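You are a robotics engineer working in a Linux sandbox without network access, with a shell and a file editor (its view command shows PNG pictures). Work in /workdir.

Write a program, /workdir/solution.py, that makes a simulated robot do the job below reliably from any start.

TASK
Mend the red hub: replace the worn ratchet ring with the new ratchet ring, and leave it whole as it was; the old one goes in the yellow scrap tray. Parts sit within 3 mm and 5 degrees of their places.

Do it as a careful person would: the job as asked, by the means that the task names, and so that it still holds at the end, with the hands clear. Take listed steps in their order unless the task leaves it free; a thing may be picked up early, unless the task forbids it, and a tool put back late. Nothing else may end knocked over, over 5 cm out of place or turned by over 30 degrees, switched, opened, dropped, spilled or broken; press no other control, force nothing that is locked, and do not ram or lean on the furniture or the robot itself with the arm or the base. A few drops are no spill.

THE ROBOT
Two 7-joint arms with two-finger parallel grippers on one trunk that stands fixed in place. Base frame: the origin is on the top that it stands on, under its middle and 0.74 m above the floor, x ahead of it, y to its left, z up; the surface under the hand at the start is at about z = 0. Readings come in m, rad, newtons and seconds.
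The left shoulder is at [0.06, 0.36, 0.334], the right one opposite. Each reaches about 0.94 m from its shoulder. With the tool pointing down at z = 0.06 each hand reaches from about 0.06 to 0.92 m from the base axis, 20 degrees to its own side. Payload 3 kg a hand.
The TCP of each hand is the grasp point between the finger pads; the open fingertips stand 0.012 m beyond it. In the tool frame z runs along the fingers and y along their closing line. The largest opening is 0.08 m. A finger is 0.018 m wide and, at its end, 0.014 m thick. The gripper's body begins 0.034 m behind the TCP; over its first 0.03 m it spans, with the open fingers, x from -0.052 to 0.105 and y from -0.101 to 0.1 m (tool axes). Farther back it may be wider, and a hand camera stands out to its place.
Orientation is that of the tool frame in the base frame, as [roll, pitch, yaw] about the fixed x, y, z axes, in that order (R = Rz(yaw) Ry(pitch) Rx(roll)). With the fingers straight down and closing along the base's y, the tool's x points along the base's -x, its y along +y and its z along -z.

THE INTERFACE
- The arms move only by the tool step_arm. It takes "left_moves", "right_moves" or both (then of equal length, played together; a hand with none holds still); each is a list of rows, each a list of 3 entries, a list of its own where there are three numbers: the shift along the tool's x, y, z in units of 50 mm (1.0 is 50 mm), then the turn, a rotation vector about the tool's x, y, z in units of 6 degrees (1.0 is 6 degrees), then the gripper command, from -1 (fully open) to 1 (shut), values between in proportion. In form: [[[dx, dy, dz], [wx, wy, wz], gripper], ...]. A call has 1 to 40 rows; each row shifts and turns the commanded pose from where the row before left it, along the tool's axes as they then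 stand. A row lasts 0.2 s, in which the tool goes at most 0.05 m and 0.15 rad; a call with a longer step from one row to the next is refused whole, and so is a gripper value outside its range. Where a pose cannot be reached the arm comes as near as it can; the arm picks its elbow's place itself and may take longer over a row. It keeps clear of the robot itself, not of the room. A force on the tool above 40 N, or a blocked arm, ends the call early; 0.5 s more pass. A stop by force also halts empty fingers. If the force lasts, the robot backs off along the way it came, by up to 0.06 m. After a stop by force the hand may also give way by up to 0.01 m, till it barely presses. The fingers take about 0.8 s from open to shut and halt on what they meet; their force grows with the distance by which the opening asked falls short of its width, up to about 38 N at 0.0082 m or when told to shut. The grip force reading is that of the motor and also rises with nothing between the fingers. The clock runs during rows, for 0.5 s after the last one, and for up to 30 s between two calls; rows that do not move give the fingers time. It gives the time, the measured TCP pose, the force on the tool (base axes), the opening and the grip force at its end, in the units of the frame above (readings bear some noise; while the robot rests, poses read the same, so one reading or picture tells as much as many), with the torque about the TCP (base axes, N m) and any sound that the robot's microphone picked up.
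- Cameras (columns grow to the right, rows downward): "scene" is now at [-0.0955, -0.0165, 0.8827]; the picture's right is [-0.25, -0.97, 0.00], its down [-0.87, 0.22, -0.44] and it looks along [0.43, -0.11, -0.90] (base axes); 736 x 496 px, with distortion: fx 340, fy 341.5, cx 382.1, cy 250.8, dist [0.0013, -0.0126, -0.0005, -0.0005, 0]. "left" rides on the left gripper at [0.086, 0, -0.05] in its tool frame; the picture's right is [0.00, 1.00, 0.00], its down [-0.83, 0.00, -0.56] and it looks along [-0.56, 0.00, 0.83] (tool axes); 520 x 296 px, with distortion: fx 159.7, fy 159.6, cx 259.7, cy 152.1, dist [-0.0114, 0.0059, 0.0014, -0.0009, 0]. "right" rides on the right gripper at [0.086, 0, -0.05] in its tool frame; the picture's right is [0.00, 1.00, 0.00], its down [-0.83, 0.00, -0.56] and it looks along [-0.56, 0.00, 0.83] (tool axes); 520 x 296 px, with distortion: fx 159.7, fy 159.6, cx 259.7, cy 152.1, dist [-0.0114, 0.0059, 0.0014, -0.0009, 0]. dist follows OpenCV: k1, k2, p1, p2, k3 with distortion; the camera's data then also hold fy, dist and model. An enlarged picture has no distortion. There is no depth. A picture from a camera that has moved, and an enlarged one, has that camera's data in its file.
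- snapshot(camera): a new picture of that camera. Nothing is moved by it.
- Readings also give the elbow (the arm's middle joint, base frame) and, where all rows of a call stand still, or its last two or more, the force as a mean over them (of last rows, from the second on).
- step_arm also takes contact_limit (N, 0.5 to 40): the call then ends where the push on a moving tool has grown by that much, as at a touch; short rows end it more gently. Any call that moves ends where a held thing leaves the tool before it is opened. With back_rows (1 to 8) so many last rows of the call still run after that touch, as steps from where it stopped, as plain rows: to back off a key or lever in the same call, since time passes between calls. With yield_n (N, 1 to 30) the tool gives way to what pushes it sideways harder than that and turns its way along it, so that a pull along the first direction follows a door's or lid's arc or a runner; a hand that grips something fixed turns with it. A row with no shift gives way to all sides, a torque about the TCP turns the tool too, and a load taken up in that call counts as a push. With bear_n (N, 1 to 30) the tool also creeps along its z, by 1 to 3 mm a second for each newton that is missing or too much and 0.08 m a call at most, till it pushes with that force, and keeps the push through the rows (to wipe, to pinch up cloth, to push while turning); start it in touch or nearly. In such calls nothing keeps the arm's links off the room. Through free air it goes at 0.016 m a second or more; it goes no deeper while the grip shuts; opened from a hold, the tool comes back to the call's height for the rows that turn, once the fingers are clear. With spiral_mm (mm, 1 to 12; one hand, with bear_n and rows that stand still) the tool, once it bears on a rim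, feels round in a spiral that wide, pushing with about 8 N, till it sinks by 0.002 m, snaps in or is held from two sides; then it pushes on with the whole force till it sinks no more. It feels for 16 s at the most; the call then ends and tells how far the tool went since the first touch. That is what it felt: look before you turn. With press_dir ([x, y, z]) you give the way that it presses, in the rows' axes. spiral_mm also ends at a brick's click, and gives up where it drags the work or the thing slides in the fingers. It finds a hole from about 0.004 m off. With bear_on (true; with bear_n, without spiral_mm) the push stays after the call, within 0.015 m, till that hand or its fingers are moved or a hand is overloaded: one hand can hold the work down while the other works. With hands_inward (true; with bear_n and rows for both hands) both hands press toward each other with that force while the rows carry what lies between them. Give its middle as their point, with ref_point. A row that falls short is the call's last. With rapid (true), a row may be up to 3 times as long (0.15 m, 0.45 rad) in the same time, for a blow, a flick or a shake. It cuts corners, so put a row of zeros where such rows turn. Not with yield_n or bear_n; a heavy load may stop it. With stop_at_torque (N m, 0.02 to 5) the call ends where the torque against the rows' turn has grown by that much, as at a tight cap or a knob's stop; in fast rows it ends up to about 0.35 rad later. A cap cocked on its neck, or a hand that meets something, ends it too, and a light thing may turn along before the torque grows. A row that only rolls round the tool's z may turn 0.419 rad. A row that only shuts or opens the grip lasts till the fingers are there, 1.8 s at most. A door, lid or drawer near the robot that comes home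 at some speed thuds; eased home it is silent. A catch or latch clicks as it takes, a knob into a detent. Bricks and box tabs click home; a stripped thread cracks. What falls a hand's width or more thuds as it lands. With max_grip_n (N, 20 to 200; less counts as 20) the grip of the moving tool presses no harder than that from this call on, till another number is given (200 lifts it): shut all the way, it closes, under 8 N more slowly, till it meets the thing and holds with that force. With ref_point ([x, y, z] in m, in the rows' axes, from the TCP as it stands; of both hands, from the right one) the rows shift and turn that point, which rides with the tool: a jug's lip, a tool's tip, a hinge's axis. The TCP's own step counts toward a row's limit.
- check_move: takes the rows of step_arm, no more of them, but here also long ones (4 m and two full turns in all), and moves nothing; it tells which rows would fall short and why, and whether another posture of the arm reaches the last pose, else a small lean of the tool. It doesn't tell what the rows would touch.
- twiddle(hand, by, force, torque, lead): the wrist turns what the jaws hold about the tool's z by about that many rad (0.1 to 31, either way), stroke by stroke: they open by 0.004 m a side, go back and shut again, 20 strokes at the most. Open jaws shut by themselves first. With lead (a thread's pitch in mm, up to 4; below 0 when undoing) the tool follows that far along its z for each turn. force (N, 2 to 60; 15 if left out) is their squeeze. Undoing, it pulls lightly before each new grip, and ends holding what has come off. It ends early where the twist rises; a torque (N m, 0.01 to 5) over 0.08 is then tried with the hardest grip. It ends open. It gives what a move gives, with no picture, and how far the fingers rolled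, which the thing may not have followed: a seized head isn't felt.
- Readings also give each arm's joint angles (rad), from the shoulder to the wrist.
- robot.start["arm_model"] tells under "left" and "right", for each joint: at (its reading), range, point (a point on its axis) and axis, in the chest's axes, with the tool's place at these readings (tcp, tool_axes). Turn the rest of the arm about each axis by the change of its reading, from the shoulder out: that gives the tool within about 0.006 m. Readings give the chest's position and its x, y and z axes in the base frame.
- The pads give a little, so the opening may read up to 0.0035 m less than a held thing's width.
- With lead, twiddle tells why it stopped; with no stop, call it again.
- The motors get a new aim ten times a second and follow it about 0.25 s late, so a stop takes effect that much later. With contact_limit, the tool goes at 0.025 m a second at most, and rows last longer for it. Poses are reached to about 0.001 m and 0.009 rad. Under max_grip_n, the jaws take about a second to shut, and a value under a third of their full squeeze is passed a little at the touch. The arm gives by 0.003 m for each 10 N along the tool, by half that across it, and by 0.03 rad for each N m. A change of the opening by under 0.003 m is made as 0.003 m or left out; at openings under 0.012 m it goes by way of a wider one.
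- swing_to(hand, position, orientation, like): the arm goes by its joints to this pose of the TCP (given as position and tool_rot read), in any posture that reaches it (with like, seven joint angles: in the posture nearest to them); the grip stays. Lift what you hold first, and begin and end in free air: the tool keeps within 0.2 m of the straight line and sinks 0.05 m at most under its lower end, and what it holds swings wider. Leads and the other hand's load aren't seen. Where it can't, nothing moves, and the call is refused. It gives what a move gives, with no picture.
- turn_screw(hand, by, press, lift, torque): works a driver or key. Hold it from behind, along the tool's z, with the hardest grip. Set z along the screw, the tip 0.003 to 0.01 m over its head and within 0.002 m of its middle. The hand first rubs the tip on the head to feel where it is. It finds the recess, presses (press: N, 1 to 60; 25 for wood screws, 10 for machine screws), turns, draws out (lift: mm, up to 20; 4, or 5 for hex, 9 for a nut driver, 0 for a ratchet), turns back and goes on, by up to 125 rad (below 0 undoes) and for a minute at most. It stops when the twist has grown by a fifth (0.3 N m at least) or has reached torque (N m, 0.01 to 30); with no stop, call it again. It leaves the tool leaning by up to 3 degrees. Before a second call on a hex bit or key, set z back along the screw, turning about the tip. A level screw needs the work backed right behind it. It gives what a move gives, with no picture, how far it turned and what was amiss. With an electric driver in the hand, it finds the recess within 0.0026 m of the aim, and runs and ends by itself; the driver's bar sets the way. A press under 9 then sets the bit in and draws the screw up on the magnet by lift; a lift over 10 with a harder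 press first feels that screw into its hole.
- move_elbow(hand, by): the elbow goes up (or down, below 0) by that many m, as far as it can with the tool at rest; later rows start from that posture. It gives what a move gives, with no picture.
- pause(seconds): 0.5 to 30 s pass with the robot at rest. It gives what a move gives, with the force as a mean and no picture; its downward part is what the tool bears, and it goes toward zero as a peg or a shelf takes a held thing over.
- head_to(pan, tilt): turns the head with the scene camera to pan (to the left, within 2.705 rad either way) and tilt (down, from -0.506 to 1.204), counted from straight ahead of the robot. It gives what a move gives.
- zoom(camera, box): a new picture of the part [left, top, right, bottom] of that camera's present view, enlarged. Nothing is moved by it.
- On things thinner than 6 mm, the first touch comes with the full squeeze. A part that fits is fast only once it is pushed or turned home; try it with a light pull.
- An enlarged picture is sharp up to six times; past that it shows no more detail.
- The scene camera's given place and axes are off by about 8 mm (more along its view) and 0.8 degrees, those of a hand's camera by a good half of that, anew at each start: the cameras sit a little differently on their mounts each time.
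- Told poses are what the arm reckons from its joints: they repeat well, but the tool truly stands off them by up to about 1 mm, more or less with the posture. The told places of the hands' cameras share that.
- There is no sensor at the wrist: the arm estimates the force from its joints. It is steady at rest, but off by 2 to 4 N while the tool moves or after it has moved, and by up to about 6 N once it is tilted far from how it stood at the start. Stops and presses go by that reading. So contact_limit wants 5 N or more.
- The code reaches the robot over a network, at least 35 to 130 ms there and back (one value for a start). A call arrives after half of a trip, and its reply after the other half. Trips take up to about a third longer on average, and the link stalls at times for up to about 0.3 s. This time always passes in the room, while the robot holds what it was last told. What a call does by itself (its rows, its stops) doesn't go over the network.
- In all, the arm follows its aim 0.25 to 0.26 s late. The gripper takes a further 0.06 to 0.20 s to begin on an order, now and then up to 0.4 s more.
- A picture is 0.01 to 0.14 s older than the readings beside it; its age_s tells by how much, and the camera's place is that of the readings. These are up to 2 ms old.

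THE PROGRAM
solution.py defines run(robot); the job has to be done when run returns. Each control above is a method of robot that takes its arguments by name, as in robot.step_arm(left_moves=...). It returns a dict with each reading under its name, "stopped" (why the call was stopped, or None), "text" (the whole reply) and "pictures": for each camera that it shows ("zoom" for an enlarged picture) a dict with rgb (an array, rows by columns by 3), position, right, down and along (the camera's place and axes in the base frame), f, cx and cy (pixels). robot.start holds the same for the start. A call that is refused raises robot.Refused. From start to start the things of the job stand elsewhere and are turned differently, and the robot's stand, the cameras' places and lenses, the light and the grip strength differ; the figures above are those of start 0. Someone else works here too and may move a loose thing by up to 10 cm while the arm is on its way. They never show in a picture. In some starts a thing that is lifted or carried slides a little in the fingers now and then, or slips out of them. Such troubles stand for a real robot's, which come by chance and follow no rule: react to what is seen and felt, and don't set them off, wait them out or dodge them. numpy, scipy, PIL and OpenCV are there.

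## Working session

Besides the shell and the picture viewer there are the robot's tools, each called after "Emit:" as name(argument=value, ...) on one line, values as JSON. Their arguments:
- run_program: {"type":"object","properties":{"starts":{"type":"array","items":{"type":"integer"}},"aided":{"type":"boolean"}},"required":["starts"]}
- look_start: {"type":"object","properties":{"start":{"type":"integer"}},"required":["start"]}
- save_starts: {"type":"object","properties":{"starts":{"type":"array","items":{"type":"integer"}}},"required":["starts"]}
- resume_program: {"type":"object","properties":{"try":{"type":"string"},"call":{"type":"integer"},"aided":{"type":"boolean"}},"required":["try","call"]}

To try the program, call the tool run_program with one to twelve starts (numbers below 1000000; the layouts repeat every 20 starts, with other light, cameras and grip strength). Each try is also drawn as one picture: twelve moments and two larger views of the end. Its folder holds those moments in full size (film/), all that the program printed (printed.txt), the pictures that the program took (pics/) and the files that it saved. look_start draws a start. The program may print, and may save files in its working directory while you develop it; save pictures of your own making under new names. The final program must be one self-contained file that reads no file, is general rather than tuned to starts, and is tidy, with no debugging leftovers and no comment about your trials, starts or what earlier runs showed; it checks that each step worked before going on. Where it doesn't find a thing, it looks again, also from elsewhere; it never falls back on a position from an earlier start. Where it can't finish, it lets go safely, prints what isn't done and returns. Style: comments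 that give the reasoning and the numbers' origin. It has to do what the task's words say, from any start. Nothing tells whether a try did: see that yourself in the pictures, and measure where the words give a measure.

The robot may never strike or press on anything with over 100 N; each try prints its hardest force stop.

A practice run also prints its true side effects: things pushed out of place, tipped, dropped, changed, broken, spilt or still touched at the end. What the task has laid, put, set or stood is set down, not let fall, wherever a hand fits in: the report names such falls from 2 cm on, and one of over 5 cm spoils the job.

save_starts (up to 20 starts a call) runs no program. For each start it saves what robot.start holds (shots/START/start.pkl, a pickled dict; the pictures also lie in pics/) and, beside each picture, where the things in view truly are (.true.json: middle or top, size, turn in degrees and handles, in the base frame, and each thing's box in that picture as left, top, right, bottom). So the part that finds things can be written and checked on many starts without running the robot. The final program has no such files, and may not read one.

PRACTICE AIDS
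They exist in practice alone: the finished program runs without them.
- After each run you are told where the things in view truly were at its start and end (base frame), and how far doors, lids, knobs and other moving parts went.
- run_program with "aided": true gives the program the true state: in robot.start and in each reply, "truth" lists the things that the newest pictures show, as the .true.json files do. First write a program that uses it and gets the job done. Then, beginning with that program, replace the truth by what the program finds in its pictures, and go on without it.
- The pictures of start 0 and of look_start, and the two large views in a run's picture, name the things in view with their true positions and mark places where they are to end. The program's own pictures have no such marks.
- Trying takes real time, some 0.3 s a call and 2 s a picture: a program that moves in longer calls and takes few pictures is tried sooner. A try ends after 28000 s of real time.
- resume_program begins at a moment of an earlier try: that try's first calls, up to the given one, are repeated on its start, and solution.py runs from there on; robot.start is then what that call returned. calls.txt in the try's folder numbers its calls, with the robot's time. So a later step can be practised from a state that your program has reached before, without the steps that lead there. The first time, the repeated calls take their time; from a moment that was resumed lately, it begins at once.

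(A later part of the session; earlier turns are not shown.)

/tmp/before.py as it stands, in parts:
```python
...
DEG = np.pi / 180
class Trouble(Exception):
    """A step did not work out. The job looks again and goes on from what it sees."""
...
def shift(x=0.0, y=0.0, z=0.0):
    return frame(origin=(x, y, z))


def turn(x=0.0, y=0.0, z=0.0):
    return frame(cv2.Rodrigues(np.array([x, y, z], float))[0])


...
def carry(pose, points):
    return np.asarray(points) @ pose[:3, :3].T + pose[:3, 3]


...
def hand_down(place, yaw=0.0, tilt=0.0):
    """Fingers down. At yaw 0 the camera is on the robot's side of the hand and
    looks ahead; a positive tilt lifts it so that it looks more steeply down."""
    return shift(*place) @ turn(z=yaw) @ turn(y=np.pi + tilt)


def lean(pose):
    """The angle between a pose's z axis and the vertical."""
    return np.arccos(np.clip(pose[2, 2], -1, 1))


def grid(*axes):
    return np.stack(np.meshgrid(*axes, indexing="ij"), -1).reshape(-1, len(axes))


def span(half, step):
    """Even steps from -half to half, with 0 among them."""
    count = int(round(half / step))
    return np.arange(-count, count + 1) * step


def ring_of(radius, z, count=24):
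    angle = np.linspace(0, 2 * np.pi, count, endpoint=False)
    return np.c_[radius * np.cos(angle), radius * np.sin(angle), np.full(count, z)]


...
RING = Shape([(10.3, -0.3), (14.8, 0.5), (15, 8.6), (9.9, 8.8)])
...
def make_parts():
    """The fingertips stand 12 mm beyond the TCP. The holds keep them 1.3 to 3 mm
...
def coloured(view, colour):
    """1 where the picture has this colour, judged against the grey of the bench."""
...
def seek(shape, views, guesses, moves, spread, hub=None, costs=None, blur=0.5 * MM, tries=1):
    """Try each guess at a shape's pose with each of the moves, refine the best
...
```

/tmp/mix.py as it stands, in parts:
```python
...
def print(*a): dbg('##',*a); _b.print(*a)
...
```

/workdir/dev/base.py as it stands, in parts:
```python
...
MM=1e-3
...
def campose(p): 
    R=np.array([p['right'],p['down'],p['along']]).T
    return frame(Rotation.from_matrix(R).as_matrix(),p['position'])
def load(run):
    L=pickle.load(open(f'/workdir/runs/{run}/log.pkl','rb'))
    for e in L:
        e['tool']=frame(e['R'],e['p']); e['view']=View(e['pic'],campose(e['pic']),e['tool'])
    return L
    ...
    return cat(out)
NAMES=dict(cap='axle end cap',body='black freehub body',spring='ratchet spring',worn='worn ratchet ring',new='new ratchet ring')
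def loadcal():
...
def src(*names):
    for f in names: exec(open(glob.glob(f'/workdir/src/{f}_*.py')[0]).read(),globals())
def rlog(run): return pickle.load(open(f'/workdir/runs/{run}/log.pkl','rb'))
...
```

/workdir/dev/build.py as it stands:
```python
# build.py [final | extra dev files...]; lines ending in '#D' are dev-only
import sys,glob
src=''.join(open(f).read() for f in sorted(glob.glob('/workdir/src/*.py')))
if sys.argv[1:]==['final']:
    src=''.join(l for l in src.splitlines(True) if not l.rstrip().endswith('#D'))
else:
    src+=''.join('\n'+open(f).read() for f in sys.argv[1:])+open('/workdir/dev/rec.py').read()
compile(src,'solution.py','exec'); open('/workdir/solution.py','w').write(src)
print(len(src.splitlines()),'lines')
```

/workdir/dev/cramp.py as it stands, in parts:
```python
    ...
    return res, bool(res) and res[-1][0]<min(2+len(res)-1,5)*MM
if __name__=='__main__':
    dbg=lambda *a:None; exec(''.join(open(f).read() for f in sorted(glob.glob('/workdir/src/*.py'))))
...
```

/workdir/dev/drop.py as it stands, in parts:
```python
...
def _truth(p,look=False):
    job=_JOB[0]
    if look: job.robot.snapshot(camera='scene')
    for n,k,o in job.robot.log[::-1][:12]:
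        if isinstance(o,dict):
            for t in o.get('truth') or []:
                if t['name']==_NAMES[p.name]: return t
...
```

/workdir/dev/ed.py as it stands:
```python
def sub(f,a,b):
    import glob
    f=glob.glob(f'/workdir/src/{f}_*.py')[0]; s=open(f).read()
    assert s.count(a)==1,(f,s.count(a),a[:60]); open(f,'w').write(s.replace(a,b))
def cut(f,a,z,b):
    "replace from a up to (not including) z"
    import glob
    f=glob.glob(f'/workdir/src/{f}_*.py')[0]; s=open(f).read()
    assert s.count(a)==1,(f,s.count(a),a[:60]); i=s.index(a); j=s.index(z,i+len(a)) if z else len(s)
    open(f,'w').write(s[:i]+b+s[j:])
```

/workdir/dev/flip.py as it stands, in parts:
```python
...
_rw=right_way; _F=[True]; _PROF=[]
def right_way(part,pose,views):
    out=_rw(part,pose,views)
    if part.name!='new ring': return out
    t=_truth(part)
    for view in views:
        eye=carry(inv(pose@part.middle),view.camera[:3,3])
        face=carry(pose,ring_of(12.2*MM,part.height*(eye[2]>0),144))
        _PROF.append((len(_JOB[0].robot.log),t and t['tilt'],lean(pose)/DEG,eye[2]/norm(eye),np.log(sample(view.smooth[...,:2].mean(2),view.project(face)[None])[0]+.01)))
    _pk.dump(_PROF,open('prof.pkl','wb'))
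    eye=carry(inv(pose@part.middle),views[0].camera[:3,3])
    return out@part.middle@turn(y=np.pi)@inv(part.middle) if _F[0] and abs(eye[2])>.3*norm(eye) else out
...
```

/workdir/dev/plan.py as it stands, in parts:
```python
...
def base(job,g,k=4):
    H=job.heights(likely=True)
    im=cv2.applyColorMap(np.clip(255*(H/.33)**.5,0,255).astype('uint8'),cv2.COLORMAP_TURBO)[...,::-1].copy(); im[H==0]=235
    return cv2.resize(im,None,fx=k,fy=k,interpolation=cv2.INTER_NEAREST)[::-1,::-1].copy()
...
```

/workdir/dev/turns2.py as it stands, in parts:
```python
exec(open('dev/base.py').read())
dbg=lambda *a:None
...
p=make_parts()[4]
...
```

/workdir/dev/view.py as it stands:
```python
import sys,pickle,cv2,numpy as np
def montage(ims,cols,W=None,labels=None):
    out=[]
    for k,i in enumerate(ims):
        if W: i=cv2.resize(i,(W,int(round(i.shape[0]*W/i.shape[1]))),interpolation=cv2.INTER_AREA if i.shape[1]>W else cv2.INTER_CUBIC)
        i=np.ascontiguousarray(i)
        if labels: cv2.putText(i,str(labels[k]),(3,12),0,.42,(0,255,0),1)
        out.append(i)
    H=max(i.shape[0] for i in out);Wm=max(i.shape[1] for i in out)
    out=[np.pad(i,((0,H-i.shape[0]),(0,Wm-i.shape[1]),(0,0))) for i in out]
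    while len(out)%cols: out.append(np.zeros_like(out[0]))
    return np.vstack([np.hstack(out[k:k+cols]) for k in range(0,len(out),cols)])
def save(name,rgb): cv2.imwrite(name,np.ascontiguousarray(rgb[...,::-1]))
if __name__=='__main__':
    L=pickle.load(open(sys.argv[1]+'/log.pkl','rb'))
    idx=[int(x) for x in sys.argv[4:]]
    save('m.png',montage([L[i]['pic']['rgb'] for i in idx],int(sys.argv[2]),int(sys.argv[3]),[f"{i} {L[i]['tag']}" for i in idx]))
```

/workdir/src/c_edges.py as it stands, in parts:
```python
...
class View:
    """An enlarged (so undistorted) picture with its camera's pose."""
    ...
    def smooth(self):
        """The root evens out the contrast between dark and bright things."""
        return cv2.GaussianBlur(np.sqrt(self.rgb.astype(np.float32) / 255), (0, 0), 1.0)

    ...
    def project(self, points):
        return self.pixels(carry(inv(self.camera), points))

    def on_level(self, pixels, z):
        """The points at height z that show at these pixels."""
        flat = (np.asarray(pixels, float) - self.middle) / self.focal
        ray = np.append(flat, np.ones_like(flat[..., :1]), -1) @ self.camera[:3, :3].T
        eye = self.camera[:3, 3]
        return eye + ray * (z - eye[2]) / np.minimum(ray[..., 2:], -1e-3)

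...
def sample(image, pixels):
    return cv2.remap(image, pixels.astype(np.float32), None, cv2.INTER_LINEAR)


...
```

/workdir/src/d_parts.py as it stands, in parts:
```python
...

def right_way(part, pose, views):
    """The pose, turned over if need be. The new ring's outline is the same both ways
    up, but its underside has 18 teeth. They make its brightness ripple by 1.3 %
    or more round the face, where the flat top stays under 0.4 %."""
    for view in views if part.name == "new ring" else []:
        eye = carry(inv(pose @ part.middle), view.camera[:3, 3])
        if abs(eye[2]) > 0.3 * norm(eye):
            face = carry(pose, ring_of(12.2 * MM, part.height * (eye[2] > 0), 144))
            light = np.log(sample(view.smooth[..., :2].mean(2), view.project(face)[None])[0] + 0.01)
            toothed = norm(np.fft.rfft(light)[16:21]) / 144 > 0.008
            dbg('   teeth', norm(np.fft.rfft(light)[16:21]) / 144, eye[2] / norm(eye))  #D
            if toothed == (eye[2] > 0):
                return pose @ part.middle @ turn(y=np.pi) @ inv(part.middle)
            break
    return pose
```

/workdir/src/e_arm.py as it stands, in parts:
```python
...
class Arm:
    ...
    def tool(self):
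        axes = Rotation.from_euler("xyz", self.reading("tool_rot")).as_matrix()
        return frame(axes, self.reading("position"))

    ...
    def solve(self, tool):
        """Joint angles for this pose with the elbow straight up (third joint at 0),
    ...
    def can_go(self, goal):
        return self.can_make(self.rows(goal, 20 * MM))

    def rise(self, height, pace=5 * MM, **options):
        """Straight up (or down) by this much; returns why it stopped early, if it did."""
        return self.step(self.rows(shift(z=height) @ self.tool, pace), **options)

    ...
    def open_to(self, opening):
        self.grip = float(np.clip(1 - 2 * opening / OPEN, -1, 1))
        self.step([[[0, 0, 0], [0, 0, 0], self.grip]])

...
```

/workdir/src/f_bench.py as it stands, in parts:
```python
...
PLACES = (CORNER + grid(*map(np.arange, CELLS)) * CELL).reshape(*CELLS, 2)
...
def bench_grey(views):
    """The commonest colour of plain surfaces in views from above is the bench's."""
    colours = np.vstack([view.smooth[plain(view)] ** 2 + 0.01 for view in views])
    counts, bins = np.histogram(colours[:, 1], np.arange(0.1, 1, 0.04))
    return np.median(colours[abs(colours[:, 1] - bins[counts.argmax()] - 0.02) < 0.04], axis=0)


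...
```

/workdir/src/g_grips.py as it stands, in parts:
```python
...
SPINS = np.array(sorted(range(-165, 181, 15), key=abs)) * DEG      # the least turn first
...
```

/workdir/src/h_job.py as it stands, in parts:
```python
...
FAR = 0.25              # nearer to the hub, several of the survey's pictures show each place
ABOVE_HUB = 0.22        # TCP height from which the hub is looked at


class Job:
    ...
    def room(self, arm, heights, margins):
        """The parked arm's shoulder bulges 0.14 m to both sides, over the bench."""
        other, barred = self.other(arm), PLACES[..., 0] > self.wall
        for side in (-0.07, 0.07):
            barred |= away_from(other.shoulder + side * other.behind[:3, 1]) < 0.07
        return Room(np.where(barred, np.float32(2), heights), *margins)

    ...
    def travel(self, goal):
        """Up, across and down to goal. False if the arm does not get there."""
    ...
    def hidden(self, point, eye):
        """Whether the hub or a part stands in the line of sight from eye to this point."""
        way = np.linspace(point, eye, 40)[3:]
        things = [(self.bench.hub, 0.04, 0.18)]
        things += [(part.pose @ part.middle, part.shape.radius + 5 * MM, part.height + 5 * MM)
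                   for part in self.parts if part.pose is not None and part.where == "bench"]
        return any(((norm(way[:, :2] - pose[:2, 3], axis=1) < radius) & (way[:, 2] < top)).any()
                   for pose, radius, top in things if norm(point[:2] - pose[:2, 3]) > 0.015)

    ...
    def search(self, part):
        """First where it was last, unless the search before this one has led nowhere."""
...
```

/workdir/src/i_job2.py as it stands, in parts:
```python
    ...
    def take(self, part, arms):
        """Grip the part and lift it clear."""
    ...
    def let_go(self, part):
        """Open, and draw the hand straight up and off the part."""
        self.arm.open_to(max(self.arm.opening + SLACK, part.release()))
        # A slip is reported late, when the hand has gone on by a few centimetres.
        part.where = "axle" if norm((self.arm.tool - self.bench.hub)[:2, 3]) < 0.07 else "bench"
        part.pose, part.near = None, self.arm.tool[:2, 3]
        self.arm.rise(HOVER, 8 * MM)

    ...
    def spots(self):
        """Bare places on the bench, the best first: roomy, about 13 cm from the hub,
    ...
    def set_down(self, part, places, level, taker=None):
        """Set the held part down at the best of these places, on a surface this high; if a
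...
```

View /workdir/m.png

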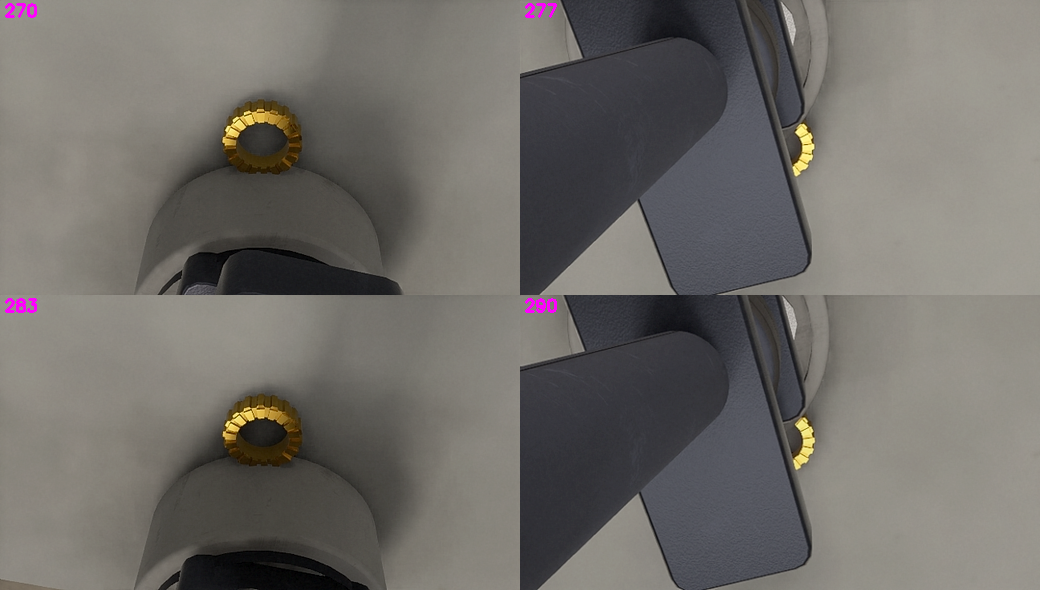

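```bash
cd /workdir && cat > dev/teeth.py <<'E'
import pickle,glob,numpy as np,sys
from numpy.linalg import norm
def old(l): return norm(np.fft.rfft(l)[16:21])/144
def sect(l,n=6,q=50):
    s=l.reshape(n,-1); t=np.linspace(-1,1,s.shape[1]); s=s-np.outer(s@t/(t@t),t)
    return np.percentile(abs(np.fft.rfft(s)[:,18//n])/s.shape[1],q)
def sect0(l,n=6,q=50):
    s=l.reshape(n,-1)
    return np.percentile(abs(np.fft.rfft(s)[:,18//n])/s.shape[1],q)
rows=[]
for f in sorted(glob.glob('runs/03[5-9]_*/prof.pkl')):
    for i,t,le,c,l in pickle.load(open(f,'rb')):
        rows.append((-1 if t is None else t,abs(c),f[5:17],i,le,old(l),sect0(l),sect(l),sect(l,q=25)))
for r in sorted(rows): print('%4d %.2f %s %3d lean %3.0f  old %.3f  s0 %.3f s %.3f q25 %.3f'%r)
E
python3 dev/teeth.py | awk '$1!=0 || $8>0.0015'
```

```text
  -1 0.82 036_start180 175 lean   0  old 0.027  s0 0.020 s 0.016 q25 0.016
  -1 0.82 036_start180 183 lean   0  old 0.029  s0 0.020 s 0.018 q25 0.015
  -1 0.83 036_start180 191 lean   0  old 0.039  s0 0.040 s 0.038 q25 0.015
  -1 0.83 036_start180 175 lean   0  old 0.036  s0 0.033 s 0.031 q25 0.012
  -1 0.87 036_start180 197 lean   0  old 0.020  s0 0.018 s 0.017 q25 0.008
  -1 0.87 036_start180 201 lean   0  old 0.029  s0 0.025 s 0.024 q25 0.012
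   0 0.51 036_start172  98 lean 180  old 0.002  s0 0.004 s 0.002 q25 0.002
   0 0.75 035_start174 115 lean 180  old 0.002  s0 0.003 s 0.003 q25 0.002
   0 0.76 035_start174  94 lean 180  old 0.005  s0 0.009 s 0.004 q25 0.003
   0 0.78 035_start171 106 lean 180  old 0.002  s0 0.007 s 0.002 q25 0.002
   0 0.79 036_start172  91 lean   0  old 0.002  s0 0.005 s 0.001 q25 0.001
   0 0.80 035_start172  94 lean   0  old 0.002  s0 0.004 s 0.002 q25 0.001
   0 0.81 036_start172  91 lean   0  old 0.002  s0 0.003 s 0.002 q25 0.002
   0 0.82 035_start174  88 lean   0  old 0.002  s0 0.002 s 0.002 q25 0.002
   0 0.99 036_start174 163 lean 180  old 0.004  s0 0.005 s 0.004 q25 0.002
   0 1.00 036_start174 156 lean   0  old 0.002  s0 0.005 s 0.001 q25 0.001
  90 0.04 036_start173 218 lean  90  old 0.028  s0 0.040 s 0.037 q25 0.025
  90 0.13 036_start174 243 lean  91  old 0.007  s0 0.007 s 0.005 q25 0.004
  90 0.13 036_start173 206 lean  90  old 0.004  s0 0.006 s 0.003 q25 0.002
  90 0.17 036_start172 176 lean  90  old 0.004  s0 0.006 s 0.003 q25 0.003
  90 0.41 036_start179 171 lean  90  old 0.001  s0 0.003 s 0.001 q25 0.001
  90 0.42 036_start179 303 lean  90  old 0.001  s0 0.002 s 0.001 q25 0.001
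  90 0.50 036_start172 183 lean  90  old 0.002  s0 0.002 s 0.002 q25 0.001
  90 0.52 036_start179 171 lean  90  old 0.001  s0 0.001 s 0.001 q25 0.001
  90 0.53 036_start179 303 lean  90  old 0.001  s0 0.002 s 0.001 q25 0.001
  90 0.54 036_start173 206 lean  90  old 0.001  s0 0.004 s 0.001 q25 0.001
  90 0.58 036_start174 243 lean  91  old 0.001  s0 0.002 s 0.002 q25 0.001
  90 0.62 036_start174 251 lean  89  old 0.058  s0 0.049 s 0.048 q25 0.038
  90 0.62 036_start172 176 lean  90  old 0.003  s0 0.004 s 0.002 q25 0.002
  90 0.70 036_start179 311 lean  90  old 0.046  s0 0.043 s 0.039 q25 0.024
  90 0.73 036_start179 182 lean  90  old 0.041  s0 0.028 s 0.024 q25 0.023
  90 0.86 036_start174 132 lean  81  old 0.012  s0 0.005 s 0.004 q25 0.002
  90 0.95 036_start174 325 lean  78  old 0.021  s0 0.016 s 0.016 q25 0.014
  90 0.96 036_start174 188 lean  99  old 0.007  s0 0.004 s 0.002 q25 0.001
  90 0.96 036_start174 127 lean  99  old 0.009  s0 0.004 s 0.003 q25 0.003
  90 0.96 036_start179 246 lean 102  old 0.019  s0 0.020 s 0.016 q25 0.014
  90 0.96 036_start174 313 lean 102  old 0.014  s0 0.024 s 0.019 q25 0.010
 140 0.99 036_start174 284 lean 180  old 0.007  s0 0.004 s 0.007 q25 0.005
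 140 1.00 036_start174 277 lean   0  old 0.007  s0 0.006 s 0.002 q25 0.001
 180 0.52 036_start172 209 lean   0  old 0.093  s0 0.092 s 0.092 q25 0.079
 180 0.79 036_start172 250 lean 180  old 0.085  s0 0.086 s 0.082 q25 0.029
 180 0.79 036_start172 237 lean 180  old 0.068  s0 0.056 s 0.048 q25 0.035
 180 0.79 036_start174 377 lean 180  old 0.058  s0 0.046 s 0.041 q25 0.034
 180 0.80 036_start174 390 lean 180  old 0.058  s0 0.057 s 0.057 q25 0.023
 180 0.80 036_start174 360 lean   0  old 0.044  s0 0.035 s 0.033 q25 0.031
 180 0.81 036_start172 216 lean   0  old 0.041  s0 0.036 s 0.037 q25 0.020
 180 0.81 036_start174 366 lean   0  old 0.027  s0 0.022 s 0.021 q25 0.019
 180 0.81 036_start172 222 lean   0  old 0.047  s0 0.035 s 0.032 q25 0.027
 180 0.81 036_start172 233 lean   0  old 0.019  s0 0.010 s 0.009 q25 0.007
 180 0.81 036_start172 229 lean   0  old 0.039  s0 0.040 s 0.035 q25 0.017
 180 0.93 036_start174 371 lean   0  old 0.018  s0 0.014 s 0.013 q25 0.010
 180 0.96 036_start172 243 lean 180  old 0.026  s0 0.031 s 0.024 q25 0.022
 180 0.96 036_start172 256 lean 180  old 0.027  s0 0.020 s 0.012 q25 0.006
 180 0.96 036_start174 383 lean 180  old 0.041  s0 0.038 s 0.034 q25 0.016
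 180 1.00 036_start179 221 lean 180  old 0.003  s0 0.001 s 0.001 q25 0.001
 180 1.00 036_start179 347 lean 180  old 0.006  s0 0.003 s 0.004 q25 0.001
 180 1.00 036_start174 352 lean   0  old 0.006  s0 0.007 s 0.007 q25 0.004
 180 1.00 036_start179 211 lean   0  old 0.002  s0 0.001 s 0.001 q25 0.000
 180 1.00 036_start179 340 lean   0  old 0.001  s0 0.000 s 0.000 q25 0.000
```

```bash
cd /workdir && cat dev/pics.py; ls runs/034_start64/pics | sed -n 1,3p; ls runs/034_start64/pics | grep "^3[0-4]" | tr '\n' ' '; cat runs/034_start64/pics/306_*.json; sed -n 1,184p src/c_edges.py
```

```text
import sys,glob,json,cv2,numpy as np
run,lo,hi=sys.argv[1],int(sys.argv[2]),int(sys.argv[3]); ims=[]
for f in sorted(glob.glob(f'runs/{run}/pics/*_zoom.json')):
    n=int(f.split('/')[-1].split('_')[0]); j=json.load(open(f))
    if lo<=n<=hi and j['position'][2]<.45:
        im=cv2.imread(f[:-4]+'png'); im=cv2.resize(im,(390,222)); cv2.putText(im,f"{n} z{j['position'][2]:.2f}",(4,16),0,.55,(255,0,255),2); ims.append(im)
print(len(ims)); ims=ims[:16]
while len(ims)%4: ims.append(ims[0]*0)
cv2.imwrite('m.png',np.vstack([np.hstack(ims[i:i+4]) for i in range(0,len(ims),4)]))
000_left.json
000_left.png
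000_right.json
306_zoom.json 306_zoom.png 311_zoom.json 311_zoom.png 326_zoom.json 326_zoom.png 338_zoom.json 338_zoom.png {"position": [0.2514, -0.1482, 0.2693], "right": [0.0004, 1.0, 0.0099], "down": [0.8287, -0.0058, 0.5596], "along": [0.5597, 0.008, -0.8287], "f": 796.8, "cx": 259.5, "cy": 197.2, "age_s": 0.126}

# ---------------------------------------------------------------- seeing
# Things are measured by laying the edges of their shapes over a picture. The
# hub and all its parts are round, so one kind of shape serves for all of them.

class Shape:
    """A solid of revolution about z, given by its sections as (radius, z) in mm.
    Every corner of a section is a circular edge, and so is a change of colour."""

    CELL = 0.2 * MM

    def __init__(self, *sections):
        self.sections = [np.array(s, float) * MM for s in sections]
        corners = np.vstack(self.sections)
        self.radius = corners[:, 0].max()
        self.low, self.high = corners[:, 1].min(), corners[:, 1].max()
        solid = np.zeros(self._cell(self.radius, self.high)[::-1] + 4, np.uint8)
        for section in self.sections:
            cv2.fillPoly(solid, [self._cell(*section.T).T.astype(np.int32)], 1)
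        # Worn down by two cells, or every edge would be hidden by its own face.
        self.solid = cv2.erode(solid, np.ones((5, 5), np.uint8)) > 0

    def _cell(self, radius, z):
        return np.rint(np.array([radius, z - self.low + 3 * self.CELL]) / self.CELL).astype(int)

    def hides(self, points, eye):
        ray = eye - points
        ray /= norm(ray, axis=1, keepdims=True)
        steps = np.linspace(0.1, 1, 60) ** 2 * np.hypot(2 * self.radius, self.high - self.low)
        way = points[:, None] + steps[:, None] * ray[:, None]
        col, row = self._cell(np.hypot(way[..., 0], way[..., 1]), way[..., 2])
        rows, cols = self.solid.shape
        return self.solid[np.clip(row, 0, rows - 1), np.clip(col, 0, cols - 1)].any(1)

    def edges(self, eye, step=1.5 * MM):
        """Points and tangents of the circles and outlines that show from eye."""
        points, tangents = [], []
        for section in self.sections:
            for (r, z), (dr, dz) in zip(section, np.roll(section, -1, 0) - section):
                angle = np.linspace(0, 2 * np.pi, int(2 * np.pi * r / step), endpoint=False)
                points.append(np.c_[r * np.cos(angle), r * np.sin(angle), z + 0 * angle])
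                tangents.append(np.c_[-np.sin(angle), np.cos(angle), 0 * angle])
                if dz < 2 * step:
                    continue
                graze = (r + dr / dz * (eye[2] - z)) / np.hypot(*eye[:2])
                for side in (-1, 1) if abs(graze) < 1 else ():
                    angle = np.arctan2(eye[1], eye[0]) + side * np.arccos(graze)
                    way = np.array([dr * np.cos(angle), dr * np.sin(angle), dz])
                    share = np.arange(step / 2, dz, step)[:, None] / dz
                    points.append([r * np.cos(angle), r * np.sin(angle), z] + share * way)
                    tangents.append(way / norm(way) + 0 * share)
        points, tangents = np.vstack(points), np.vstack(tangents)
        seen = ~self.hides(points, eye)
        return points[seen], tangents[seen]

    def skin(self, eye):
        """Points in the middle of the faces that show from eye."""
        middles = np.vstack([(s + np.roll(s, 1, 0)) / 2 for s in self.sections])
        points = np.vstack([ring_of(*middle) for middle in middles])
        return points[~self.hides(points, eye)]


# What is worked out from a picture takes 4 MB, so it is kept only for those last used.
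recent = functools.lru_cache(12)


class View:
    """An enlarged (so undistorted) picture with its camera's pose."""

    def __init__(self, picture, camera, tool=None):
        self.rgb, self.focal = picture["rgb"], picture["f"]
        self.middle = np.array([picture["cx"], picture["cy"]])
        self.size = np.array(self.rgb.shape[1::-1])
        self.camera, self.tool = camera, tool
        self.grey = None                # the bench's colour in this camera

    @property
    @recent
    def smooth(self):
        """The root evens out the contrast between dark and bright things."""
        return cv2.GaussianBlur(np.sqrt(self.rgb.astype(np.float32) / 255), (0, 0), 1.0)

    def gradients(self):
        return (cv2.Sobel(self.smooth, cv2.CV_32F, *d, scale=1 / 8) for d in ((1, 0), (0, 1)))

    @property
    @recent
    def slope(self):
        gx, gy = self.gradients()
        return np.sqrt((gx * gx + gy * gy).mean(2))

    def grain(self):
        """The slope that noise alone makes: a quarter of any picture is plain."""
        return float(np.percentile(self.slope, 25))

    @recent
    def field(self, blur):
        """Edge direction as a doubled angle, so that light-dark equals dark-light."""
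        if blur:
            return cv2.GaussianBlur(self.field(0), (0, 0), blur)
        gx, gy = self.gradients()
        field = np.dstack([(gx * gx - gy * gy).mean(2), (2 * gx * gy).mean(2)])
        return field / (self.slope[..., None] ** 2 + (4 * self.grain) ** 2)

    def pixels(self, points):
        """Where points given in the camera's own frame show."""
        return self.middle + self.focal * points[..., :2] / np.maximum(points[..., 2:], MM)

    def project(self, points):
        return self.pixels(carry(inv(self.camera), points))

    def on_level(self, pixels, z):
        """The points at height z that show at these pixels."""
        flat = (np.asarray(pixels, float) - self.middle) / self.focal
        ray = np.append(flat, np.ones_like(flat[..., :1]), -1) @ self.camera[:3, :3].T
        eye = self.camera[:3, 3]
        return eye + ray * (z - eye[2]) / np.minimum(ray[..., 2:], -1e-3)

    def holds(self, pixels, border=2):
        return ((pixels >= border) & (pixels < self.size - border)).all(-1)

    def trace(self, pose, points, tangents):
        """Pixels and unit normals of edges, their pose given in the camera's frame."""
        pixels = self.pixels(carry(pose, points))
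        way = self.pixels(carry(pose, points + 0.1 * MM * tangents)) - pixels
        return pixels, way[:, ::-1] * [1, -1] / (norm(way, axis=1, keepdims=True) + 1e-9)

    def agreement(self, pose, points, tangents, moves=np.zeros((1, 3)), blur=0):
        """How well the picture's edges run along these (0 for chance, 1 at best),
        for each of the moves, which are shifts in the camera's frame."""
        normals = self.trace(pose, points, tangents)[1]
        doubled = np.c_[normals[:, 0] ** 2 - normals[:, 1] ** 2, 2 * normals.prod(1)]
        field = self.field(blur)
        points = carry(pose, points).astype(np.float32)
        batches = np.array_split(moves.astype(np.float32), len(moves) // 5000 + 1)
        return np.concatenate([
            (sample(field, self.pixels(points + batch[:, None])) * doubled).sum(2).mean(1)
            for batch in batches])

    def offsets(self, pixels, normals, reach):
        """How far along its normal the nearest good edge lies from each pixel,
        and a weight from 0 to 1 for how clear that edge is."""
        steps = span(reach + 1, 0.5)
        line = sample(self.smooth, pixels[:, None] + steps[:, None] * normals[:, None])
        slope = np.sqrt(((line[:, 2:] - line[:, :-2]) ** 2).mean(2))
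        left, mid, right = slope[:, :-2], slope[:, 1:-1], slope[:, 2:]
        clear = mid ** 2 / (mid ** 2 + (5 * self.grain) ** 2) * (mid >= left) * (mid > right)
        steps = steps[2:-2]
        best = (clear * mid ** 0.3 * np.exp(-(steps / reach) ** 2)).argmax(1)
        a, b, c, weight = (v[np.arange(len(best)), best] for v in (left, mid, right, clear))
        peak = steps[best] + 0.25 * (c - a) / np.maximum(2 * b - a - c, 1e-6) * (weight > 0)
        return peak, weight * self.holds(pixels, reach + 1)


def sample(image, pixels):
    return cv2.remap(image, pixels.astype(np.float32), None, cv2.INTER_LINEAR)


def fit(model, start, spread, reaches=(6, 4, 3, 2, 2, 1.5), prior=None):
    """Refine the numbers of a model until its edges lie on those of the pictures.

    model(numbers) lists (view, pose in that camera's frame, points, tangents).
    Each number is drawn to its prior value, within about its spread."""
    numbers, spread = np.array(start, float), np.array(spread, float)
    prior = numbers.copy() if prior is None else prior
    for reach in reaches:
        edges = model(numbers)
        traced = [view.trace(*rest) for view, *rest in edges]
        found = [edge[0].offsets(*t, reach) for edge, t in zip(edges, traced)]
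        pixels, normals, miss, weight = map(np.concatenate, (*zip(*traced), *zip(*found)))
        slopes = []
        for change in np.diag(spread) * 0.01:
            moved = [v.pixels(carry(pose, p)) for v, pose, p, _ in model(numbers + change)]
            slopes.append(((np.vstack(moved) - pixels) * normals).sum(1) / 0.01)
        slopes, step = np.array(slopes), np.zeros(len(numbers))
        for _ in range(4):
            # Cauchy weights let stray edges go; 0.3 because neighbours err alike.
            trust = 0.3 * weight / (1 + ((miss - step @ slopes) / (0.4 * reach)) ** 2)
            step = np.linalg.solve(slopes * trust @ slopes.T + np.eye(len(step)),
                                   slopes @ (trust * miss) + (prior - numbers) / spread)
        numbers += step * spread
    return numbers
```

```bash
cd /workdir && cat > dev/teeth2.py <<'E'
exec(open('dev/base.py').read())
import json,os
dbg=lambda *a:None
src('a','b','c','d','e','f','g')
P=make_parts()[4]
def stat(view,pose):
    eye=carry(inv(pose@P.middle),view.camera[:3,3])
    px=view.project(carry(pose,ring_of(12.2*MM,P.height*(eye[2]>0),144))).reshape(6,24,2)
    l=np.log(sample(view.smooth[...,:2].mean(2),px)+.01); g=sample(coloured(view,'gold'),px).mean(1)
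    d=np.roll(l,-2)-np.roll(l,2); d2=(2*l-np.roll(l,-4)-np.roll(l,4))/4
    return abs(eye[2])/norm(eye),abs(np.fft.rfft(d2)[:,3])/24,g,norm(np.fft.rfft(l.ravel())[16:21])/144
def fitring(view,c):
    return seek(RING,[view],[shift(c[0],c[1],0)],grid(span(16*MM,MM),span(16*MM,MM),span(15*MM,3*MM)),[MM,MM,MM,.3*DEG],blur=.3*MM)
def pic(run,i):
    j=json.load(open(f'runs/{run}/pics/{i:03d}_zoom.json')); j['rgb']=cv2.imread(f'runs/{run}/pics/{i:03d}_zoom.png')[...,::-1]; return j
def show(tag,v,c):
    pose,ag=fitring(v,c); co,a,g,o=stat(v,pose)
    print(tag,'ag %.2f cos %.2f old %2.0f'%(ag,co,o*1000),(a*1000).round().astype(int),(g*10).round().astype(int),'med %.1f'%(np.median(a)*1000),'gold %.1f'%(np.median(a[g>.9])*1000) if (g>.9).any() else '-')
if __name__=='__main__':
  for i in (306,326,338):
    j=pic('034_start64',i); v=View(j,campose(j)); v.grey=bench_grey([v])
    m=coloured(v,'gold'); n,lab,st,ce=cv2.connectedComponentsWithStats(m.astype('uint8')); k=1+st[1:,4].argmax()
    show(f'occl {i}',v,v.on_level(ce[k],.005))
  for f in sorted(glob.glob('runs/03[5-9]_*/prof.pkl')):
    run=f.split('/')[1]; L=rlog(run)
    for i in sorted({i-1 for i,t,*_ in pickle.load(open(f,'rb')) if t==180 or t==0 and '174' in run}):
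        j=L[i][2]['pictures']['zoom']; v=View(j,campose(j)); v.grey=bench_grey([v])
        t=[t for t in L[i][2]['truth'] if t['name']=='new ratchet ring']
        if t: show(f"{t[0]['tilt']:3d} {run[-3:]} {i}",v,t[0]['centre'])
E
python3 dev/teeth2.py | sort
```

```text
  0 174 101 ag 0.73 cos 0.99 old  1 [1 2 1 1 1 1] [10 10 10 10 10 10] med 1.2 gold 1.2
  0 174 114 ag 0.75 cos 0.76 old  2 [1 3 1 4 4 2] [10 10 10 10 10 10] med 2.4 gold 2.4
  0 174 155 ag 0.77 cos 1.00 old  3 [ 0 12  5  2  0  1] [10 10 10 10 10 10] med 1.5 gold 1.5
  0 174 162 ag 0.72 cos 0.99 old  4 [ 1  5 11  0  6  1] [10 10 10 10 10 10] med 3.0 gold 3.0
  0 174 87 ag 0.74 cos 0.82 old  2 [3 2 1 2 1 1] [10 10 10 10 10 10] med 1.5 gold 1.5
  0 174 88 ag 0.75 cos 0.82 old  1 [1 2 2 2 1 1] [10 10 10 10 10 10] med 1.5 gold 1.5
  0 174 93 ag 0.66 cos 0.76 old  6 [ 3  3  6 11  3  1] [10  8  0  4 10 10] med 2.9 gold 2.7
180 172 208 ag 0.53 cos 0.53 old 92 [102 107  73  58  98  93] [8 9 8 8 6 9] med 95.4 -
180 172 215 ag 0.71 cos 0.81 old 41 [15 47 41 11 57 37] [10 10 10 10 10 10] med 39.2 gold 39.2
180 172 221 ag 0.68 cos 0.81 old 46 [62 28 36 65 27 28] [10 10 10 10 10 10] med 32.0 gold 32.0
180 172 228 ag 0.69 cos 0.81 old 40 [54 11 34 51 13 40] [10 10 10 10 10 10] med 36.7 gold 36.7
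180 172 232 ag 0.70 cos 0.82 old 19 [ 5  7 37  6 12 33] [10 10  9 10 10 10] med 9.2 gold 6.6
180 172 236 ag 0.52 cos 0.80 old 70 [ 44 103  41  46  93  28] [ 9  7  9  9  7 10] med 45.1 gold 42.4
180 172 242 ag 0.65 cos 0.96 old 27 [10 43 26 14 17 27] [ 9  8 10 10  8  8] med 21.7 gold 19.9
180 172 249 ag 0.57 cos 0.80 old 85 [106  15  97 106  16  79] [ 9 10  9  9 10  9] med 87.9 gold 79.2
180 172 255 ag 0.69 cos 0.96 old 26 [16  2 36 41  7  4] [10 10 10  9 10 10] med 11.7 gold 7.2
180 174 351 ag 0.78 cos 1.00 old  6 [ 7  7 11  6  2  3] [10 10 10 10 10 10] med 6.3 gold 6.3
180 174 359 ag 0.69 cos 0.81 old 45 [30 50 33 34 64 32] [10  8 10 10  8 10] med 33.5 gold 32.2
180 174 365 ag 0.73 cos 0.81 old 27 [ 6 23 20 23 33 36] [10 10 10 10 10 10] med 23.1 gold 23.1
180 174 370 ag 0.77 cos 0.94 old 18 [25 10 15 24  8 12] [10 10 10 10 10 10] med 13.7 gold 13.7
180 174 376 ag 0.62 cos 0.80 old 59 [40 72 34 40 78 44] [10  7 10 10  8  9] med 42.3 gold 40.0
180 174 382 ag 0.70 cos 0.96 old 41 [14 28 39 56  7 44] [ 9  6  7 10 10 10] med 33.2 gold 44.4
180 174 389 ag 0.63 cos 0.80 old 59 [55  7 80 73  9 64] [10 10 10 10 10 10] med 59.6 gold 59.6
180 179 210 ag 0.81 cos 1.00 old  2 [1 3 3 0 0 0] [ 7 10 10  9  0  0] med 0.6 gold 2.9
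180 179 220 ag 0.78 cos 1.00 old  3 [3 3 4 0 0 1] [10 10 10  5  8  9] med 1.8 gold 2.9
180 179 339 ag 0.79 cos 1.00 old  1 [0 1 3 0 0 0] [ 4 10 10  3  0  0] med 0.3 gold 1.9
180 179 346 ag 0.79 cos 1.00 old  6 [5 9 7 3 0 1] [10 10 10 10  8  4] med 3.8 gold 6.0
occl 306 ag 0.77 cos 0.87 old  0 [0 0 0 0 0 1] [10 10 10 10 10 10] med 0.4 gold 0.4
occl 326 ag 0.54 cos 0.79 old 21 [ 1 30 27 10  0  0] [10 10  1 10 10 10] med 5.5 gold 0.6
occl 338 ag 0.55 cos 0.78 old 27 [ 0 66 49 18  1  0] [10  9  0 10 10 10] med 9.2 gold 0.4
```

```bash
cd /workdir && python3 - <<'E'
s=open('dev/teeth2.py').read()
s=s.replace("    return abs(eye[2])/norm(eye),abs","    G=sample(coloured(view,'gold'),px).ravel(); l=l.ravel(); e=(l-np.roll(l,4))*G*np.roll(G,4)\n    return abs(eye[2])/norm(eye),np.array([norm(np.fft.rfft(e.clip(-c,c))[16:21])/144 for c in (.02,.03,.05,.08,.12,9)]),g,norm(np.fft.rfft(l)[16:21])/144\n    return abs(eye[2])/norm(eye),abs")
s=s.replace(""",(g*10).round().astype(int),'med %.1f'%(np.median(a)*1000),'gold %.1f'%(np.median(a[g>.9])*1000) if (g>.9).any() else '-')""",")")
open('dev/teeth3.py','w').write(s)
E
python3 dev/teeth3.py | sort
```

```text
  0 174 101 ag 0.73 cos 0.99 old  1 [2 2 2 2 2 2]
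  0 174 114 ag 0.75 cos 0.76 old  2 [2 3 4 5 5 5]
  0 174 155 ag 0.77 cos 1.00 old  3 [2 2 3 3 5 5]
  0 174 162 ag 0.72 cos 0.99 old  4 [1 2 3 4 5 9]
  0 174 87 ag 0.74 cos 0.82 old  2 [3 3 3 3 3 3]
  0 174 88 ag 0.75 cos 0.82 old  1 [2 3 3 3 3 3]
  0 174 93 ag 0.66 cos 0.76 old  6 [2 3 4 4 5 5]
180 172 208 ag 0.53 cos 0.53 old 92 [ 9 14 22 34 48 87]
180 172 215 ag 0.71 cos 0.81 old 41 [12 17 27 41 54 77]
180 172 221 ag 0.68 cos 0.81 old 46 [12 18 29 43 59 92]
180 172 228 ag 0.69 cos 0.81 old 40 [11 16 25 38 52 72]
180 172 232 ag 0.70 cos 0.82 old 19 [ 6  9 14 20 26 29]
180 172 236 ag 0.52 cos 0.80 old 70 [ 9 12 19 25 31 36]
180 172 242 ag 0.65 cos 0.96 old 27 [ 6  9 14 19 23 38]
180 172 249 ag 0.57 cos 0.80 old 85 [11 16 26 40 55 97]
180 172 255 ag 0.69 cos 0.96 old 26 [ 6  9 14 21 28 43]
180 174 351 ag 0.78 cos 1.00 old  6 [ 6  8 10 11 12 12]
180 174 359 ag 0.69 cos 0.81 old 45 [12 17 27 38 46 56]
180 174 365 ag 0.73 cos 0.81 old 27 [10 15 23 34 43 47]
180 174 370 ag 0.77 cos 0.94 old 18 [11 16 24 33 36 36]
180 174 376 ag 0.62 cos 0.80 old 59 [ 9 13 20 29 39 53]
180 174 382 ag 0.70 cos 0.96 old 41 [ 7 10 17 25 35 60]
180 174 389 ag 0.63 cos 0.80 old 59 [ 11  17  27  41  59 106]
180 179 210 ag 0.81 cos 1.00 old  2 [3 3 3 3 3 3]
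180 179 220 ag 0.78 cos 1.00 old  3 [3 3 5 5 6 6]
180 179 339 ag 0.79 cos 1.00 old  1 [1 2 2 2 2 2]
180 179 346 ag 0.79 cos 1.00 old  6 [ 4  5  6  6  7 12]
occl 306 ag 0.77 cos 0.87 old  0 [1 1 1 1 1 1]
occl 326 ag 0.54 cos 0.79 old 21 [ 2  3  3  5  6 15]
occl 338 ag 0.55 cos 0.78 old 27 [ 2  2  3  4  5 15]
```

```bash
cd /workdir && python3 - <<'E'
exec(open('dev/ed.py').read())
cut('d','def right_way',None,'''def right_way(part, pose, views):
    """The pose, turned over if need be. The new ring's outline is the same both ways up,
    but its underside has teeth. They do not show from straight ahead or from the side."""
    for view in views if part.name == "new ring" else []:
        eye = carry(inv(pose @ part.middle), view.camera[:3, 3])
        if 0.3 < abs(eye[2]) / norm(eye) < 0.95:
            if toothed(view, pose @ shift(z=part.height * (eye[2] > 0))) == (eye[2] > 0):
                return pose @ part.middle @ turn(y=np.pi) @ inv(part.middle)
            break
    return pose


def toothed(view, face):
    """The 18 teeth make the brightness ripple by 2 % or more round a face, where the
    flat one stays under 0.7 %. What hides a piece of the face must not count."""
    pixels = view.project(carry(face, ring_of(12.2 * MM, 0, 18 * 8)))[None]
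    light = np.log(sample(view.smooth[..., :2].mean(2), pixels)[0] + 0.01)
    seen = sample(coloured(view, "gold"), pixels)[0]
    steps = ((light - np.roll(light, 4)) * seen * np.roll(seen, 4)).clip(-0.1, 0.1)
    dbg('   teeth', norm(np.fft.rfft(steps)[16:21]) / len(steps))  #D
    return norm(np.fft.rfft(steps)[16:21]) / len(steps) > 0.012
''')
sub('h','''        """The parked arm's shoulder bulges 0.14 m to both sides, over the bench."""
        other, barred = self.other(arm), PLACES[..., 0] > self.wall
''','''        """The head's mast leans back from the origin. The parked
        arm's shoulder bulges 0.14 m to both sides, over the bench."""
        other, barred = self.other(arm), PLACES[..., 0] > self.wall
        barred |= (PLACES[..., 0] < 0) & (abs(PLACES[..., 1]) < MAST)
''')
sub('h','''ABOVE_HUB = 0.22        # TCP height from which the hub is looked at
''','''ABOVE_HUB = 0.22        # TCP height from which the hub is looked at
MAST = 45 * MM          # radius of the foot of the mast that carries the head
''')
sub('h','''        """Whether the hub or a part stands in the line of sight from eye to this point."""
        way = np.linspace(point, eye, 40)[3:]
        things = [(self.bench.hub, 0.04, 0.18)]
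''','''        """Whether hub, mast or a part stands in the line of sight from eye to this point."""
        way = np.linspace(point, eye, 40)[3:]
        things = [(self.bench.hub, 0.04, 0.18), (np.eye(4), MAST, 1)]
''')
E
cat dev/plant.py; cat dev/drop2.py; python3 - <<'E'
import pickle,glob,numpy as np
for f in sorted(glob.glob('/workdir/shots/*/start.pkl'))[:20]:
    s=pickle.load(open(f,'rb')); print(f.split('/')[-2],s['pictures']['scene']['position'],s['head pan, tilt'],end=' | ')
E
```

```text
DROP_N=0
_sd=Job.set_down; _PL={}
def _set_down(s,p,*a,**k):
    if p.name not in _PL and _r.random()<PLANT_P:
        kind=_r.choice(KINDS); _PL[p.name]=kind; u=_r.uniform; sg=_r.choice([-1,1]); hub=s.bench.hub[:2,3]
        off,z={'plate':((u(-.02,.02),sg*u(.06,.075)),.06),'leaflet':((u(.2,.22),u(-.05,.12)),.08),'tray':((u(.07,.15),-.065),.05),
               'holder':((u(-.05,.03),-.215),.06),'far':((u(.2,.25),u(.42,.5)),.08),'pads':((u(-.08,.18),u(.23,.33)),.06)}[kind]
        for yaw in sorted(SPINS[::3],key=lambda y:abs(abs(y)-(1.57 if kind in('plate','holder') else 0))):
            t=hand_down((*(hub+off),.42 if kind in('far','leaflet','holder') else .3),yaw)
            if s.arm.solve(shift(z=z-t[2,3])@t) is not None and s.travel(t):
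                s.arm.rise(.24-t[2,3],20*MM); s.arm.rise(z-.24,4*MM,contact_limit=6); dbg('## PLANT',kind,p.name,s.arm.tool[:3,3])
                s.arm.open_to(s.arm.opening+.012); s.arm.rise(t[2,3]-.045-s.arm.tool[2,3],20*MM); s.arm.open_to(0)
                raise Trouble("the part slipped out of the fingers")
    return _sd(s,p,*a,**k)
Job.set_down=_set_down
PLANT_P=.6
KINDS=['plate','leaflet','tray','holder','far','far','pads']
# slips at any moment of a step: the rows are cut at a random place and the fingers open a little
DROP_N=0
_step=Arm.step; _D2={}; _IN=[0]
def _st(s,rows,**o):
    job=_JOB[0]; p=job.held()
    if p and not _IN[0] and s.opening<p.gripped+.002 and s.grip==1 and len(rows)>1 and _D2.get(p.name,0)<2 and _r.random()<SLIP_P.get(p.name,0):
        _IN[0]=1
        try:
            st=_step(s,rows[:_r.randint(1,len(rows))],**o)
            if st: return st
            _D2[p.name]=_D2.get(p.name,0)+1; dbg('## DROP',p.name,s.tool[:3,3])
            s.open_to(s.opening+.007); s.rise(min(.045,.5-s.tool[2,3]),15*MM); s.open_to(0)
        finally: _IN[0]=0
        raise Trouble("the part slipped out of the fingers")
    return _step(s,rows,**o)
Arm.step=_st
SLIP_P={'end cap':.08,'freehub body':.06,'spring':.08,'worn ring':.14,'new ring':.18}
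0 [-0.0955 -0.0165  0.8827] [-0.25, 1.117] | 1 [-0.0886 -0.0413  0.8994] [-0.525, 0.892] | 10 [-0.1004 -0.0279  0.8821] [-0.438, 1.126] | 11 [-0.0931  0.0027  0.883 ] [0.04, 1.11] | 12 [-0.0898 -0.0042  0.886 ] [-0.059, 1.066] | 13 [-0.1028 -0.0415  0.8862] [-0.628, 1.065] | 14 [-0.09   -0.01    0.8864] [-0.141, 1.063] | 15 [-0.1026 -0.0449  0.8884] [-0.665, 1.035] | 16 [-0.1045 -0.0374  0.883 ] [-0.593, 1.112] | 17 [-0.1166 -0.0599  0.8895] [-0.944, 1.019] | 18 [-0.0974 -0.0015  0.8795] [-0.024, 1.164] | 19 [-0.0895 -0.0277  0.8913] [-0.375, 0.995] | 2 [-0.0883  0.0026  0.8872] [0.035, 1.051] | 3 [-0.0977 -0.0287  0.8844] [-0.433, 1.091] | 4 [-0.0945 -0.0313  0.8881] [-0.445, 1.038] | 5 [-0.0878 -0.0094  0.8883] [-0.129, 1.035] | 6 [-0.0902 -0.0195  0.8881] [-0.272, 1.038] | 7 [-0.0983  0.03    0.8844] [0.452, 1.091] | 8 [-0.1014 -0.038   0.8856] [-0.576, 1.073] | 9 [-0.1035 -0.0389  0.8844] [-0.604, 1.091] | 
```

```bash
cd /workdir && cat > dev/flip2.py <<'E'
# turn the new ring upside down first, then do the real job; plant some parts by the mast
DROP_N=0
_to=toothed; _F=[True]
def toothed(view,face): return _to(view,face)!=_F[0]
_fn=Job.find_new_ring
def _find(s):
    _fn(s); p=s.new
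    for _ in range(10):
        if p.pose is not None and lean(p.pose)<.3: break
        try:
            if p.pose is None and p.where!='hand': s.search(p); continue
            if p.where!='hand': s.take(p,s.arms)
            s.set_down(p,s.spots(),0,s.arms[0])
        except Trouble as e:
            print(e)
            if p.where=='hand' and s.arm.opening<p.gripped-.004: s.let_go(p)
    _F[0]=False; dbg('## FLIPPED',_truth(p))
Job.find_new_ring=_find
_sd=Job.set_down; _PL={}
def _set_down(s,p,*a,**k):
    if not _F[0] and not _PL and p is not s.new and _r.random()<.35:
        u=_r.uniform; a_=u(-1.1,1.1); place=np.array([np.cos(a_),np.sin(a_)])*u(.085,.12)
        for yaw in SPINS[::3][::-1]:
            t=hand_down((*place,.3),yaw)
            if s.arm.solve(shift(z=-.25)@t) is not None and s.travel(t) and s.arm.can_go(shift(z=-.25)@t):
                _PL[p.name]=1
                s.arm.rise(-.1,20*MM); s.arm.rise(-.15,4*MM,contact_limit=6); dbg('## PLANT',p.name,s.arm.tool[:3,3])
                s.arm.open_to(s.arm.opening+.012); s.arm.rise(.2,20*MM); s.arm.open_to(0)
                raise Trouble("the part slipped out of the fingers")
    return _sd(s,p,*a,**k)
Job.set_down=_set_down
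_ca=Job.check_axle
def _c(s,p):
    ok=_ca(s,p)
    if p is s.new: dbg('## ON AXLE',_truth(p))
    return ok
Job.check_axle=_c
E
python3 dev/build.py dev/drop.py dev/flip2.py
```

```text
2122 lines
```

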